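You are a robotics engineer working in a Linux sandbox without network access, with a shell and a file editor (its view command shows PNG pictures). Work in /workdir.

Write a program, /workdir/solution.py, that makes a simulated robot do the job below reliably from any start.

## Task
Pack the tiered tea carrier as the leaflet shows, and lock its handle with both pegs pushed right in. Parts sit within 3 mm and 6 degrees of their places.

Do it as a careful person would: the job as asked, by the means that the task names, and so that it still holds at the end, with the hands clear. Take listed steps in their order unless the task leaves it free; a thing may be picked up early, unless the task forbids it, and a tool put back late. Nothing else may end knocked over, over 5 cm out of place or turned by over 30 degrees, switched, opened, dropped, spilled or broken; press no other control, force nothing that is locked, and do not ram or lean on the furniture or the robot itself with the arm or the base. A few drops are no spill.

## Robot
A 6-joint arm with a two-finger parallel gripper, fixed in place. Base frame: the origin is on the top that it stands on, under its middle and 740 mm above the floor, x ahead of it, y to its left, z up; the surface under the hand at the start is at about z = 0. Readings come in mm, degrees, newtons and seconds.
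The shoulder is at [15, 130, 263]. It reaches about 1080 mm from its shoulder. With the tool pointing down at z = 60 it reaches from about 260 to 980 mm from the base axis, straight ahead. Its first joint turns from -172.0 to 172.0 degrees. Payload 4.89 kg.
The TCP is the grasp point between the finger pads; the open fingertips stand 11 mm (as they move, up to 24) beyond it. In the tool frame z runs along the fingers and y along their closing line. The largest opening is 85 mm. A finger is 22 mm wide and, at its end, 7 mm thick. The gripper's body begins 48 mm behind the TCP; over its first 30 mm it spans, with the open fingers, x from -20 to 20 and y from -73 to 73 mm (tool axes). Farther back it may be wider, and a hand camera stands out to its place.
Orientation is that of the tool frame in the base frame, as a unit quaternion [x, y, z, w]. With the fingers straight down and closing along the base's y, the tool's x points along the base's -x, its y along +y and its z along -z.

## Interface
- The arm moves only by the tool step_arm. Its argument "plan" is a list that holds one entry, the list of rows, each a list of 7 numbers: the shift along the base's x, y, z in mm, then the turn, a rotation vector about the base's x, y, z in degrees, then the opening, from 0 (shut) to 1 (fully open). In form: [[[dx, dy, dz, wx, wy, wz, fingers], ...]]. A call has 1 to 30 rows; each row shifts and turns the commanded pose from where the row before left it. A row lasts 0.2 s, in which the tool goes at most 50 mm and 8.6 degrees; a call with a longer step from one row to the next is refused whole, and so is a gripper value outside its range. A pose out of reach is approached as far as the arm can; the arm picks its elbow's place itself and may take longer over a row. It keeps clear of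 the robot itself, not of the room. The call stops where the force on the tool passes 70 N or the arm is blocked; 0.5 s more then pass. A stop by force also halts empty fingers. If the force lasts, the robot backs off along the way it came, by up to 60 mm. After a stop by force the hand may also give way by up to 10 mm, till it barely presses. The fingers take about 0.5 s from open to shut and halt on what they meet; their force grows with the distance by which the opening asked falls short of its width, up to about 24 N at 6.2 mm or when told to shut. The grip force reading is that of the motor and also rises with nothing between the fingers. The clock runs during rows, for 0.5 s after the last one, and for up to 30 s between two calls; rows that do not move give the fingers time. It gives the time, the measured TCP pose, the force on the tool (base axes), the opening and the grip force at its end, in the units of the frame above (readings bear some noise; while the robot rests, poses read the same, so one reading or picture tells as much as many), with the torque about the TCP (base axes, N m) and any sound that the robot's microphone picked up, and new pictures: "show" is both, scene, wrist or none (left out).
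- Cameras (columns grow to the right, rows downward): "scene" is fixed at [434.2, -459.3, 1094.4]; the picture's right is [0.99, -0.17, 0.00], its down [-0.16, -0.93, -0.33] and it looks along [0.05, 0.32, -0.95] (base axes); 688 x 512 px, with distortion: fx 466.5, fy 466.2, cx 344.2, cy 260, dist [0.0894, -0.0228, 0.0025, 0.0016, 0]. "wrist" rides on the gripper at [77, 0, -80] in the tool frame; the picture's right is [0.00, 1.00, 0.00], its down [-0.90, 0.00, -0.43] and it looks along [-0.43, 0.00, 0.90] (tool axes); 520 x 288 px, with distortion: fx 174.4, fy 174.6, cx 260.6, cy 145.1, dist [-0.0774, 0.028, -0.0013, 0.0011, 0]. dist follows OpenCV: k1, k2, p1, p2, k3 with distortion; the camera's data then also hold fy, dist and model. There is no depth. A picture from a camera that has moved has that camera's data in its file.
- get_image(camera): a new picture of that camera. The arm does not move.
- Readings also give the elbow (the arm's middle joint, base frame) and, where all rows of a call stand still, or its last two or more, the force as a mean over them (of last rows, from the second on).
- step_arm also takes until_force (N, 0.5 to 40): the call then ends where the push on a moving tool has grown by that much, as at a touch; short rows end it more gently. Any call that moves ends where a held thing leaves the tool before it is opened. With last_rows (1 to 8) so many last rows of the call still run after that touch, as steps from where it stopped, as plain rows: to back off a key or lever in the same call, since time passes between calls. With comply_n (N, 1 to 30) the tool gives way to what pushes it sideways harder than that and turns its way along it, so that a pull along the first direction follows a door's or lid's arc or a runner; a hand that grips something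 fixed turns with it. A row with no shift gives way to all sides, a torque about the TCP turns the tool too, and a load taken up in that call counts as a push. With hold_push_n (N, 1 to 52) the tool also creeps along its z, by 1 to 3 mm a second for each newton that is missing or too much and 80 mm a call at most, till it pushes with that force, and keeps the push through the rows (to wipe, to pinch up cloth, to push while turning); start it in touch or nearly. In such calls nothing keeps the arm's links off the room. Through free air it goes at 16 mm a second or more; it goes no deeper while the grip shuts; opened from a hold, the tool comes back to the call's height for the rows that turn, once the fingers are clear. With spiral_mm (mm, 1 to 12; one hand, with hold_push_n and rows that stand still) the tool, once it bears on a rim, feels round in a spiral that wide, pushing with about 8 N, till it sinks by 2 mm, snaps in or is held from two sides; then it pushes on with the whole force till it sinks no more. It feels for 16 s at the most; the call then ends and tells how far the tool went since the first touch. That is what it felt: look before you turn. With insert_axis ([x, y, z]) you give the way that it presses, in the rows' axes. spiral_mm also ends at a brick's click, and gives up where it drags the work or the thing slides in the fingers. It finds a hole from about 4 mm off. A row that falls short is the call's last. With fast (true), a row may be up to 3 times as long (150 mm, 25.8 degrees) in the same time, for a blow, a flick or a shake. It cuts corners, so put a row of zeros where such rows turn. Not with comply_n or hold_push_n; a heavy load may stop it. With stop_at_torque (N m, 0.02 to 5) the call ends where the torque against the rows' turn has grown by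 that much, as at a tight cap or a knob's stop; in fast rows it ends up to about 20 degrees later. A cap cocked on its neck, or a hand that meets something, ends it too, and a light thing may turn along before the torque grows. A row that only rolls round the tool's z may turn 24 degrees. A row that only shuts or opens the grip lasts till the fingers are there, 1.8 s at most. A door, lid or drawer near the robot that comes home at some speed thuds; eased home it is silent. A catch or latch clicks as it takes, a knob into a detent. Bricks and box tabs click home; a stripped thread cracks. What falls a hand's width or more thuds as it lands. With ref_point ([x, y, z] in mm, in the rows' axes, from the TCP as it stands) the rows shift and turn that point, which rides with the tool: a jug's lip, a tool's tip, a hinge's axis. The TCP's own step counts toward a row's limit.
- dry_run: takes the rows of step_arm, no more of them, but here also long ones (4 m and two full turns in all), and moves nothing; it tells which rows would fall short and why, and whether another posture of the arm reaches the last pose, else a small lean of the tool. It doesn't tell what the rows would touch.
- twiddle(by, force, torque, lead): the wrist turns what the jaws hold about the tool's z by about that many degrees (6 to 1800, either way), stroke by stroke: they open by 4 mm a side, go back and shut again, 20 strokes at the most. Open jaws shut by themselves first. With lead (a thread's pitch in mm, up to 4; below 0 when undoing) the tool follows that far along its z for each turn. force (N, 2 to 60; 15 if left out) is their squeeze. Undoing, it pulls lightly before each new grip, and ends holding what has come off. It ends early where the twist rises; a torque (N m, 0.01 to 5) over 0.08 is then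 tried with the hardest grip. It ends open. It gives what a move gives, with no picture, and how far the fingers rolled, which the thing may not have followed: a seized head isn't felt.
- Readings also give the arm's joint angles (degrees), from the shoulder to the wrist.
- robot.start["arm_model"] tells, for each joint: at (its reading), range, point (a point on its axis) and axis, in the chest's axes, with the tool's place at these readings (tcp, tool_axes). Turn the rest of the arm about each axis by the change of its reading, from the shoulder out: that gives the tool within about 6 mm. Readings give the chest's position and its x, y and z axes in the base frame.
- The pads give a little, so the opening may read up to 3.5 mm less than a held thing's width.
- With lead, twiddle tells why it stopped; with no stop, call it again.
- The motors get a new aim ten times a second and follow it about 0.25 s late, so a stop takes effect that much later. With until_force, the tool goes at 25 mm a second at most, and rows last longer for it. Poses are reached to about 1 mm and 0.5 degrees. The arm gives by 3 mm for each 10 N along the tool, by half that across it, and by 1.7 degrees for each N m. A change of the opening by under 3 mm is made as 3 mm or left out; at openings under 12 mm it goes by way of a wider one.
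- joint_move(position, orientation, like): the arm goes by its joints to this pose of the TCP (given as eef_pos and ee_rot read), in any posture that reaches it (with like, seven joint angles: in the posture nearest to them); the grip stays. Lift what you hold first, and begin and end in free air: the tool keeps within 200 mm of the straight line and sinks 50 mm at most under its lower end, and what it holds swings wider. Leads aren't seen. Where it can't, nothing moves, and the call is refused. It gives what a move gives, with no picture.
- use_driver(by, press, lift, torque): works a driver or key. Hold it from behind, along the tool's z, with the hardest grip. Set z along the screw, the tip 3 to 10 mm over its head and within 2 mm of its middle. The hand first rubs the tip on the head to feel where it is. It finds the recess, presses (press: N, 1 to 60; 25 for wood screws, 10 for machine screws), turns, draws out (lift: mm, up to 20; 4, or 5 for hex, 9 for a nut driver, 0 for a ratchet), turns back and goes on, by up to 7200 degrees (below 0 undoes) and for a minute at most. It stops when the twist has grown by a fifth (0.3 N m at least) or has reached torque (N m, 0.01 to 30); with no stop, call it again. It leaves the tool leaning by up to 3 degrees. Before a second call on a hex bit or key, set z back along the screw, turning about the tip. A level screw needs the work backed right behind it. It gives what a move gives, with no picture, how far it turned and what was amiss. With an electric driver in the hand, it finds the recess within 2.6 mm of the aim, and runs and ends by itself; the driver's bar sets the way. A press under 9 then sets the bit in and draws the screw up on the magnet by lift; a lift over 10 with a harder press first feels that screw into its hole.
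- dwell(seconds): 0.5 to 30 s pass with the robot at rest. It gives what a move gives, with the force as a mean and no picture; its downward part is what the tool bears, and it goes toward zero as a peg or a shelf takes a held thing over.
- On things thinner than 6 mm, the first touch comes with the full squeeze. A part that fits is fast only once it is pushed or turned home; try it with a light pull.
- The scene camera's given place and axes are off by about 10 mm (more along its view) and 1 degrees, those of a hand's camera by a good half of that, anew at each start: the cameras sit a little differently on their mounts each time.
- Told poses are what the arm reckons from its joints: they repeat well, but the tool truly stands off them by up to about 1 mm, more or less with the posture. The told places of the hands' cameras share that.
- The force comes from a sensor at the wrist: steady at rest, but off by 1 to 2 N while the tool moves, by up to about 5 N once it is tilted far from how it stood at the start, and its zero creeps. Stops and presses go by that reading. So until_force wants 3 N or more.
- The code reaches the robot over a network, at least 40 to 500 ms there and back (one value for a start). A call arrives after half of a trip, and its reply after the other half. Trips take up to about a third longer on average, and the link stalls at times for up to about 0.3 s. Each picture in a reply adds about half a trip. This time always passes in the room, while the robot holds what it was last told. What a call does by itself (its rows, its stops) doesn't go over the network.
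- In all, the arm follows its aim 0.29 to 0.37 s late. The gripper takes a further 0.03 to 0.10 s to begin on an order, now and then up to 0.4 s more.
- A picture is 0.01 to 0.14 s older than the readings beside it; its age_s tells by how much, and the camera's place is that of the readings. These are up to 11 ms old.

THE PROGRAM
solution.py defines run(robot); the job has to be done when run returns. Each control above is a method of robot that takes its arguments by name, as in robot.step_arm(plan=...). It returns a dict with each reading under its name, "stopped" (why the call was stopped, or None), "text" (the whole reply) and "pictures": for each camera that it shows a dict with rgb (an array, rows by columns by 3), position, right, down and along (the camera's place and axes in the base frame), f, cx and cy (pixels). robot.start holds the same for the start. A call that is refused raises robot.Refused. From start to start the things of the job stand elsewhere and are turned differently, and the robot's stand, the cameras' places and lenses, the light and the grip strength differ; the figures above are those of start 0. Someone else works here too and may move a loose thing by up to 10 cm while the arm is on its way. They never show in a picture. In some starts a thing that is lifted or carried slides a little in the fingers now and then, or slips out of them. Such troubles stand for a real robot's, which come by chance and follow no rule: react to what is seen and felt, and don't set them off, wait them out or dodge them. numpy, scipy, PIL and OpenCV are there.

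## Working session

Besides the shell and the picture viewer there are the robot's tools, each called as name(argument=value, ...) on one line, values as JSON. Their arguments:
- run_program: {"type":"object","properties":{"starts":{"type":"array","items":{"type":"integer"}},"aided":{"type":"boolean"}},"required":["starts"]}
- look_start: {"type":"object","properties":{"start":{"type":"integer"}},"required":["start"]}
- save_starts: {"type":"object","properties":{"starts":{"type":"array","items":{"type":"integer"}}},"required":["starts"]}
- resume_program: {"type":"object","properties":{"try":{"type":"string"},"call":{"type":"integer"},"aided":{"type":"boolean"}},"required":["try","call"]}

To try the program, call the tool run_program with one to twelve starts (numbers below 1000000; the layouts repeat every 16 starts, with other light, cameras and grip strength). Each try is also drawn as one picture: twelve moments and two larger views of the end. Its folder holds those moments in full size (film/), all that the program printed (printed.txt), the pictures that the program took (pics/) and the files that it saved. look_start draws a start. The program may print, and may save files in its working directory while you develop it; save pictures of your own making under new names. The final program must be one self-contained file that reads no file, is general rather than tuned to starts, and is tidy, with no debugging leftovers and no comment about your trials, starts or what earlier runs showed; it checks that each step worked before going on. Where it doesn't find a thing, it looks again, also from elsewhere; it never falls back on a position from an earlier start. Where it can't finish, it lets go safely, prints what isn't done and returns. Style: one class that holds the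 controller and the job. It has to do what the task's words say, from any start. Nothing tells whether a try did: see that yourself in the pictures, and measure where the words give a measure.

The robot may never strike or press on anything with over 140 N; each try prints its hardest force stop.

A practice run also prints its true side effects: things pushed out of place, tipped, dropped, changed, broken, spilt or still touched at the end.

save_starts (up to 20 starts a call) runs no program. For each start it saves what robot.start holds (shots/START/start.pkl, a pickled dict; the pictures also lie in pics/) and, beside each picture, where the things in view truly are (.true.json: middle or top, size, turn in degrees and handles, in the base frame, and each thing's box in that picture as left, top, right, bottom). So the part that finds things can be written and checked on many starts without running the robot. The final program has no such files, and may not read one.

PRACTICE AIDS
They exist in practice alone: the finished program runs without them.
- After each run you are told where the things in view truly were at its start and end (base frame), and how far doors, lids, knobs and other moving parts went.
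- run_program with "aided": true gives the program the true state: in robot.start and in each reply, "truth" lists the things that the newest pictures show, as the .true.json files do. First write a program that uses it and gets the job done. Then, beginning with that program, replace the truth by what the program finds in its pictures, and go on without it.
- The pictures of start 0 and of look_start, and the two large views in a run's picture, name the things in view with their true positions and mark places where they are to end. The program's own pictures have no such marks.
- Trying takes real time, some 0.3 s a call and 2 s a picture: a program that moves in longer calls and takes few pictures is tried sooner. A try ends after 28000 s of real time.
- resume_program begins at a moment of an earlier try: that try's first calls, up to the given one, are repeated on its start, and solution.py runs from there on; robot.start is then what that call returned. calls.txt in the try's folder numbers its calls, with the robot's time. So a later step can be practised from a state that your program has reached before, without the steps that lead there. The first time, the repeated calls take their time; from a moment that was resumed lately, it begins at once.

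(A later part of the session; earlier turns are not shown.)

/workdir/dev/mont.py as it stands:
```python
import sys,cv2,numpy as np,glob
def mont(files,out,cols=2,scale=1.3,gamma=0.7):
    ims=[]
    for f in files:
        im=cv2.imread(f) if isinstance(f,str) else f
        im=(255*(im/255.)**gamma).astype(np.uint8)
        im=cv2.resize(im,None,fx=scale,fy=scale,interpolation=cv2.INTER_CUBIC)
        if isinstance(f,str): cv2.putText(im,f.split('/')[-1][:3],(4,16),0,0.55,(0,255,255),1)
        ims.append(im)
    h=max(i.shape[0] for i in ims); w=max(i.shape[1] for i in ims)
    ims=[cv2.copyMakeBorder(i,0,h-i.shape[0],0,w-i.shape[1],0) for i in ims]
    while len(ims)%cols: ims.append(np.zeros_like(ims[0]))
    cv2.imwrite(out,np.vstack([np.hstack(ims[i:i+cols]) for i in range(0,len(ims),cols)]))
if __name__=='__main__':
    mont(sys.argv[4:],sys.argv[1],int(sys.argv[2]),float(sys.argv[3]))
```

View /workdir/v/pegm.png

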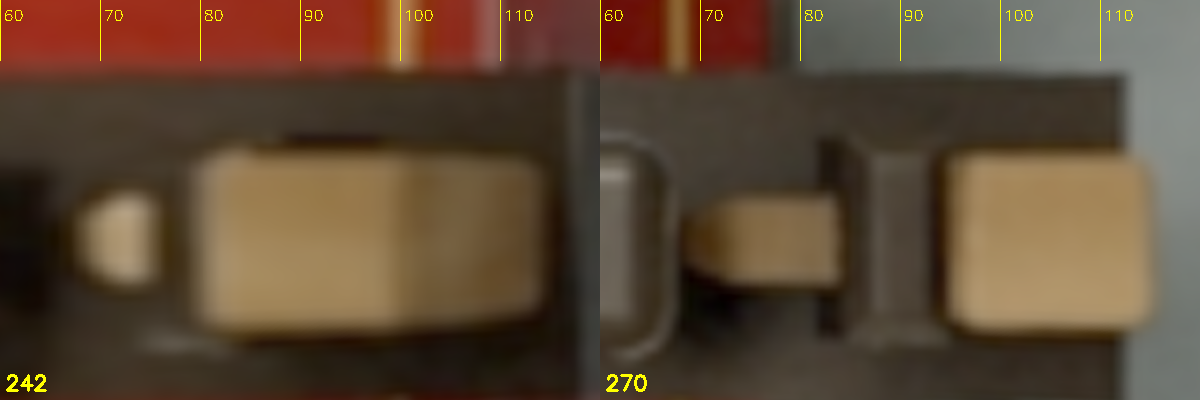

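View /workdir/v/m_685001_75.png

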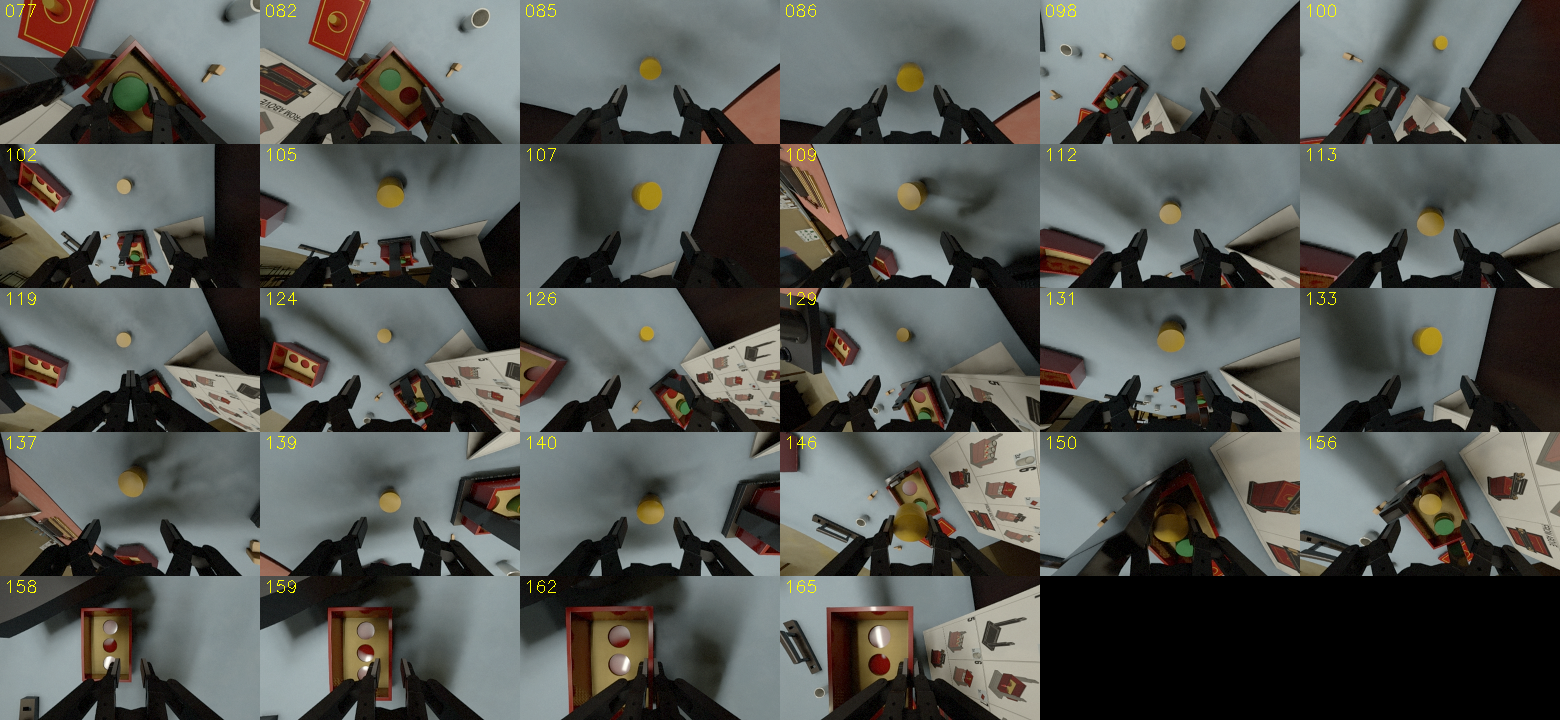

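View /workdir/v/m_685001_255.png

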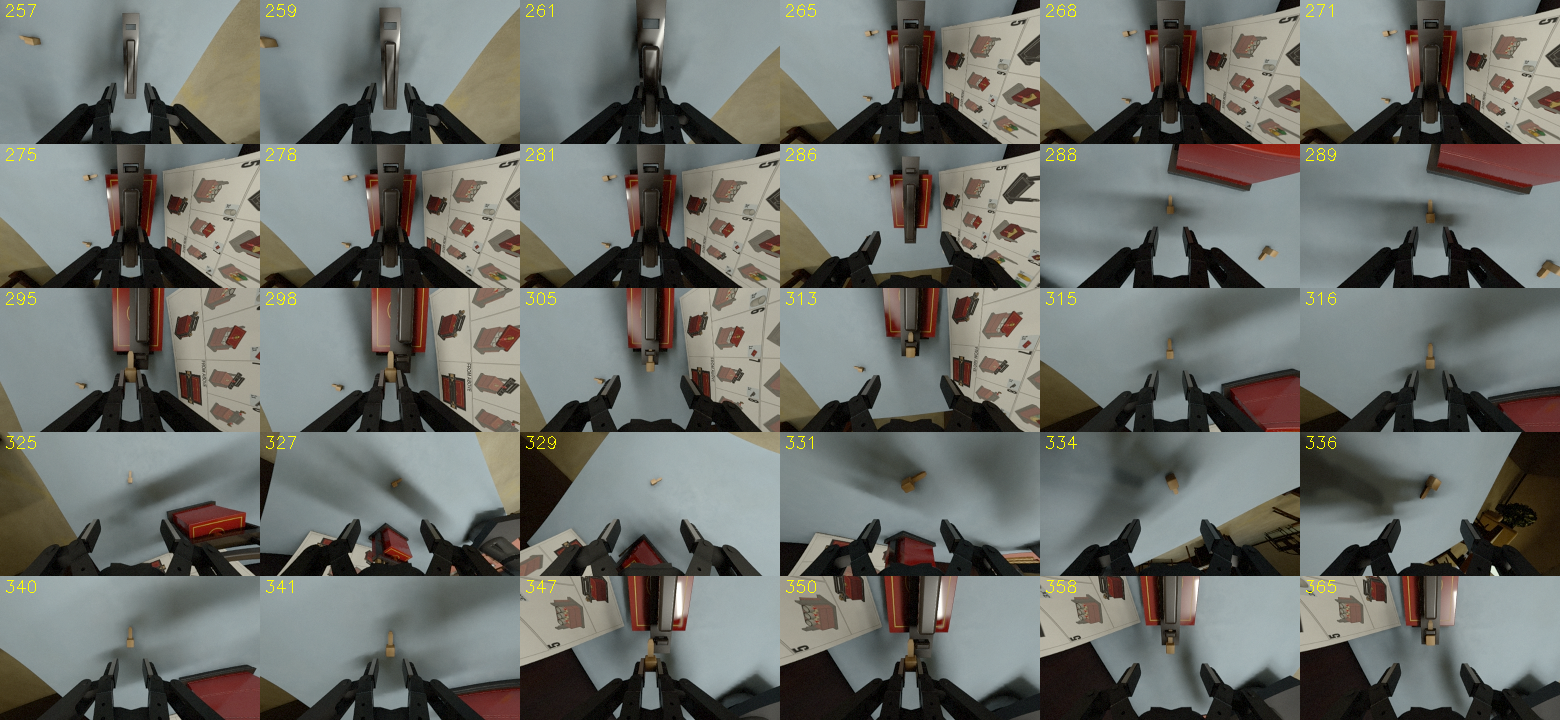

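View /workdir/v/m_696002_14.png

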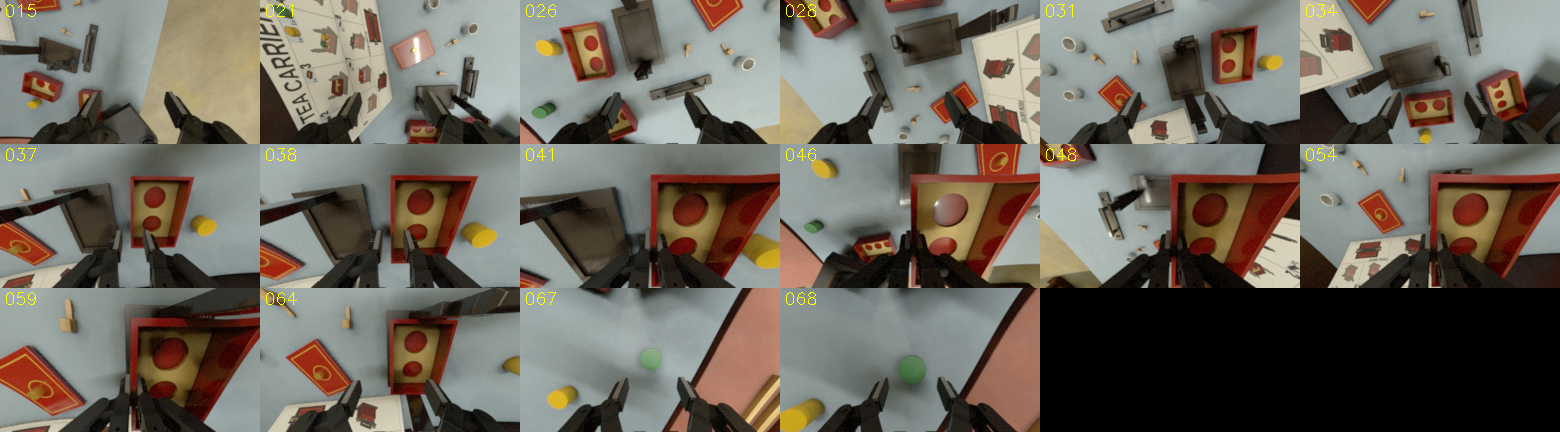

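View /workdir/v/m_740006_195.png

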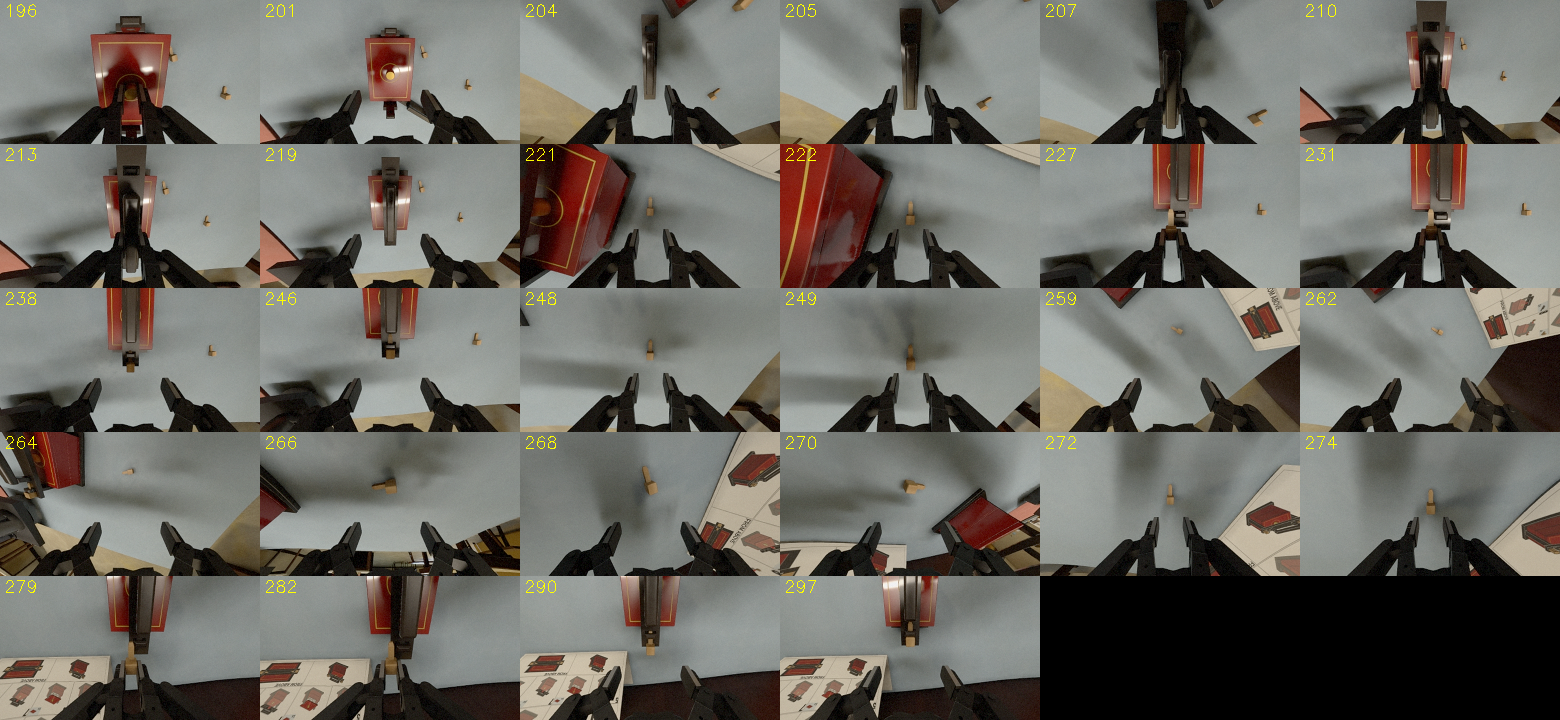

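```bash
cd /workdir && python3 - <<'E'
import sys,glob,re
sys.path.insert(0,'dev')
from mont import mont
def pics(s,a,b): return [f for f in sorted(glob.glob(f'runs/058_start{s}/pics/*_wrist.png')) if a<=int(f.split('/')[-1][:3])<=b]
f=pics('696002',67,145); print(len(f)); g=pics('696002',215,330); print(len(g)); mont((f+g)[:54],'v/m_696002_b.png',6,0.5)
E
cmp solution.py runs/058_start773009/solution.py && echo same; grep -n -E 'open\(|imwrite|pickle|truth|hook|TODO|debug' solution.py; grep -n 'print(' solution.py; grep -n '^class ' solution.py; cp solution.py dev/final_058.py
```

```text
23
29
same
1968:            print(f"Not done, because {trouble}. Still to be packed: {left}.")
1198:class Packer:
```

View /workdir/v/m_696002_b.png

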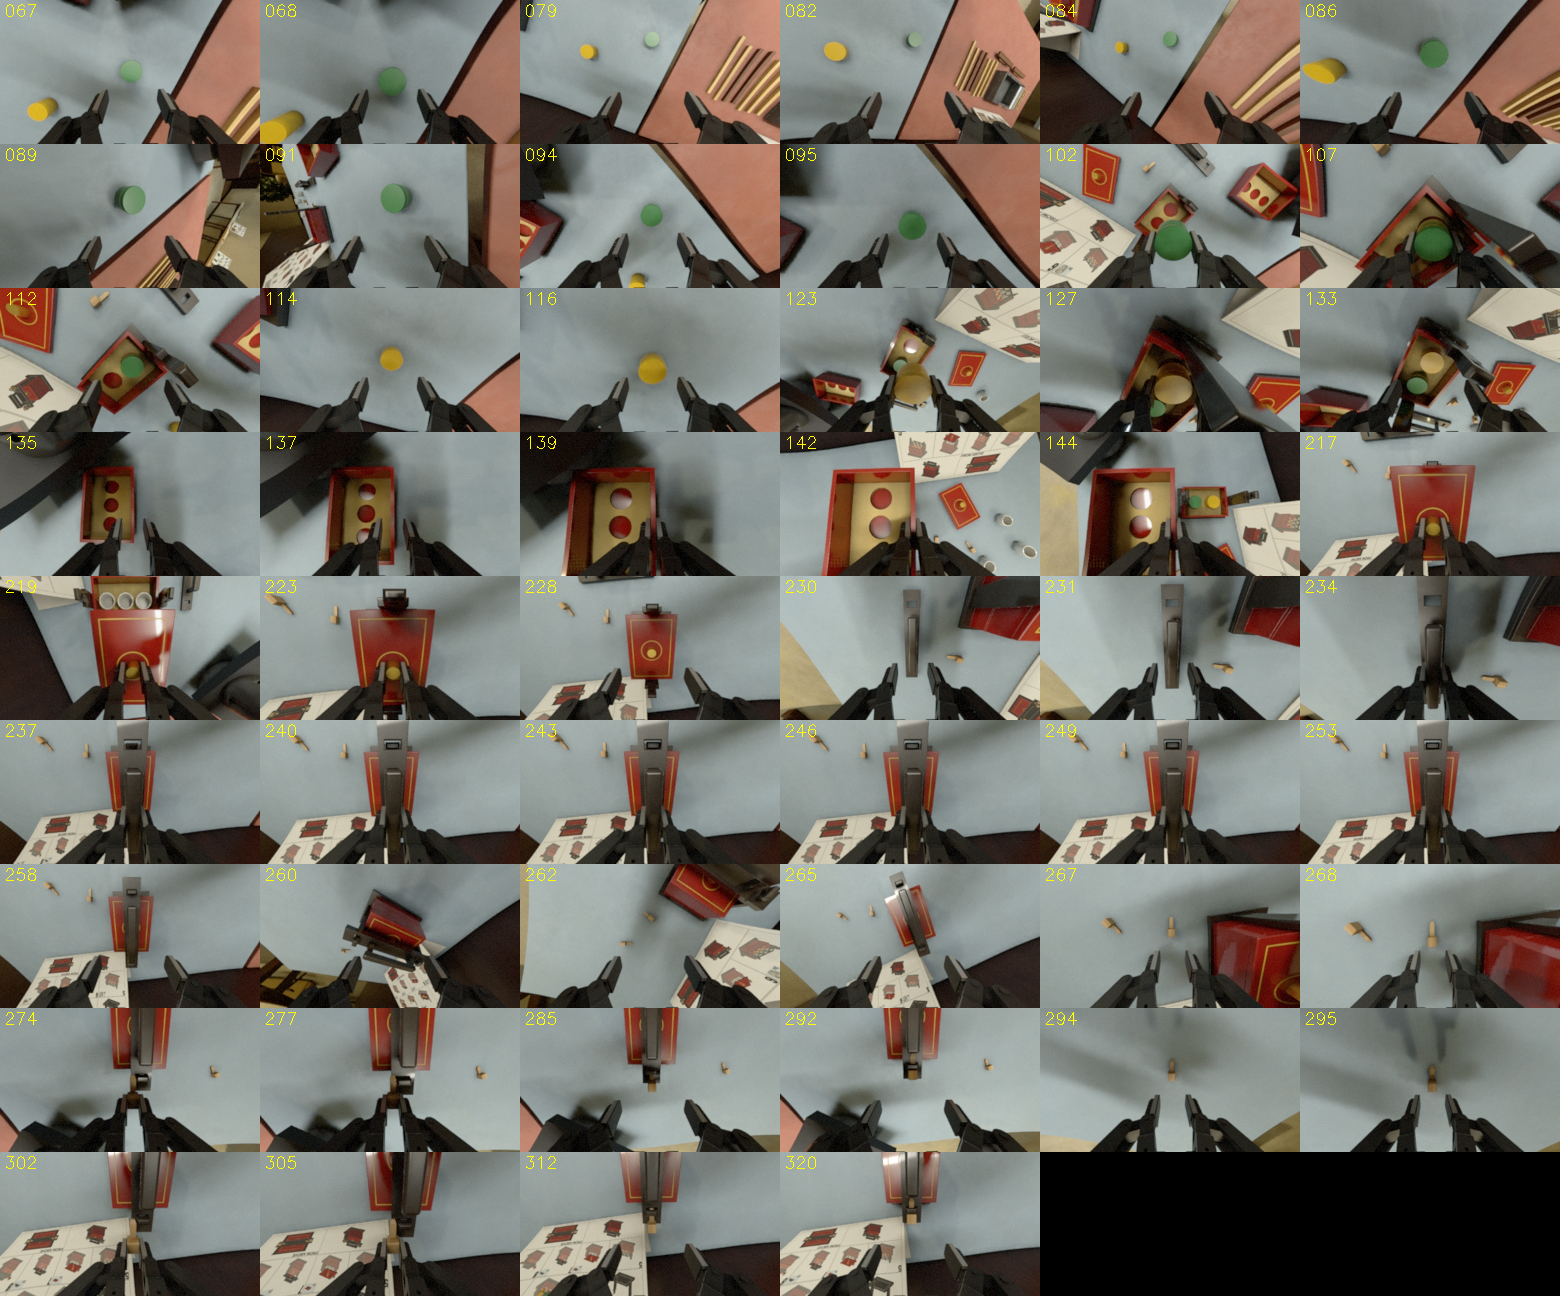

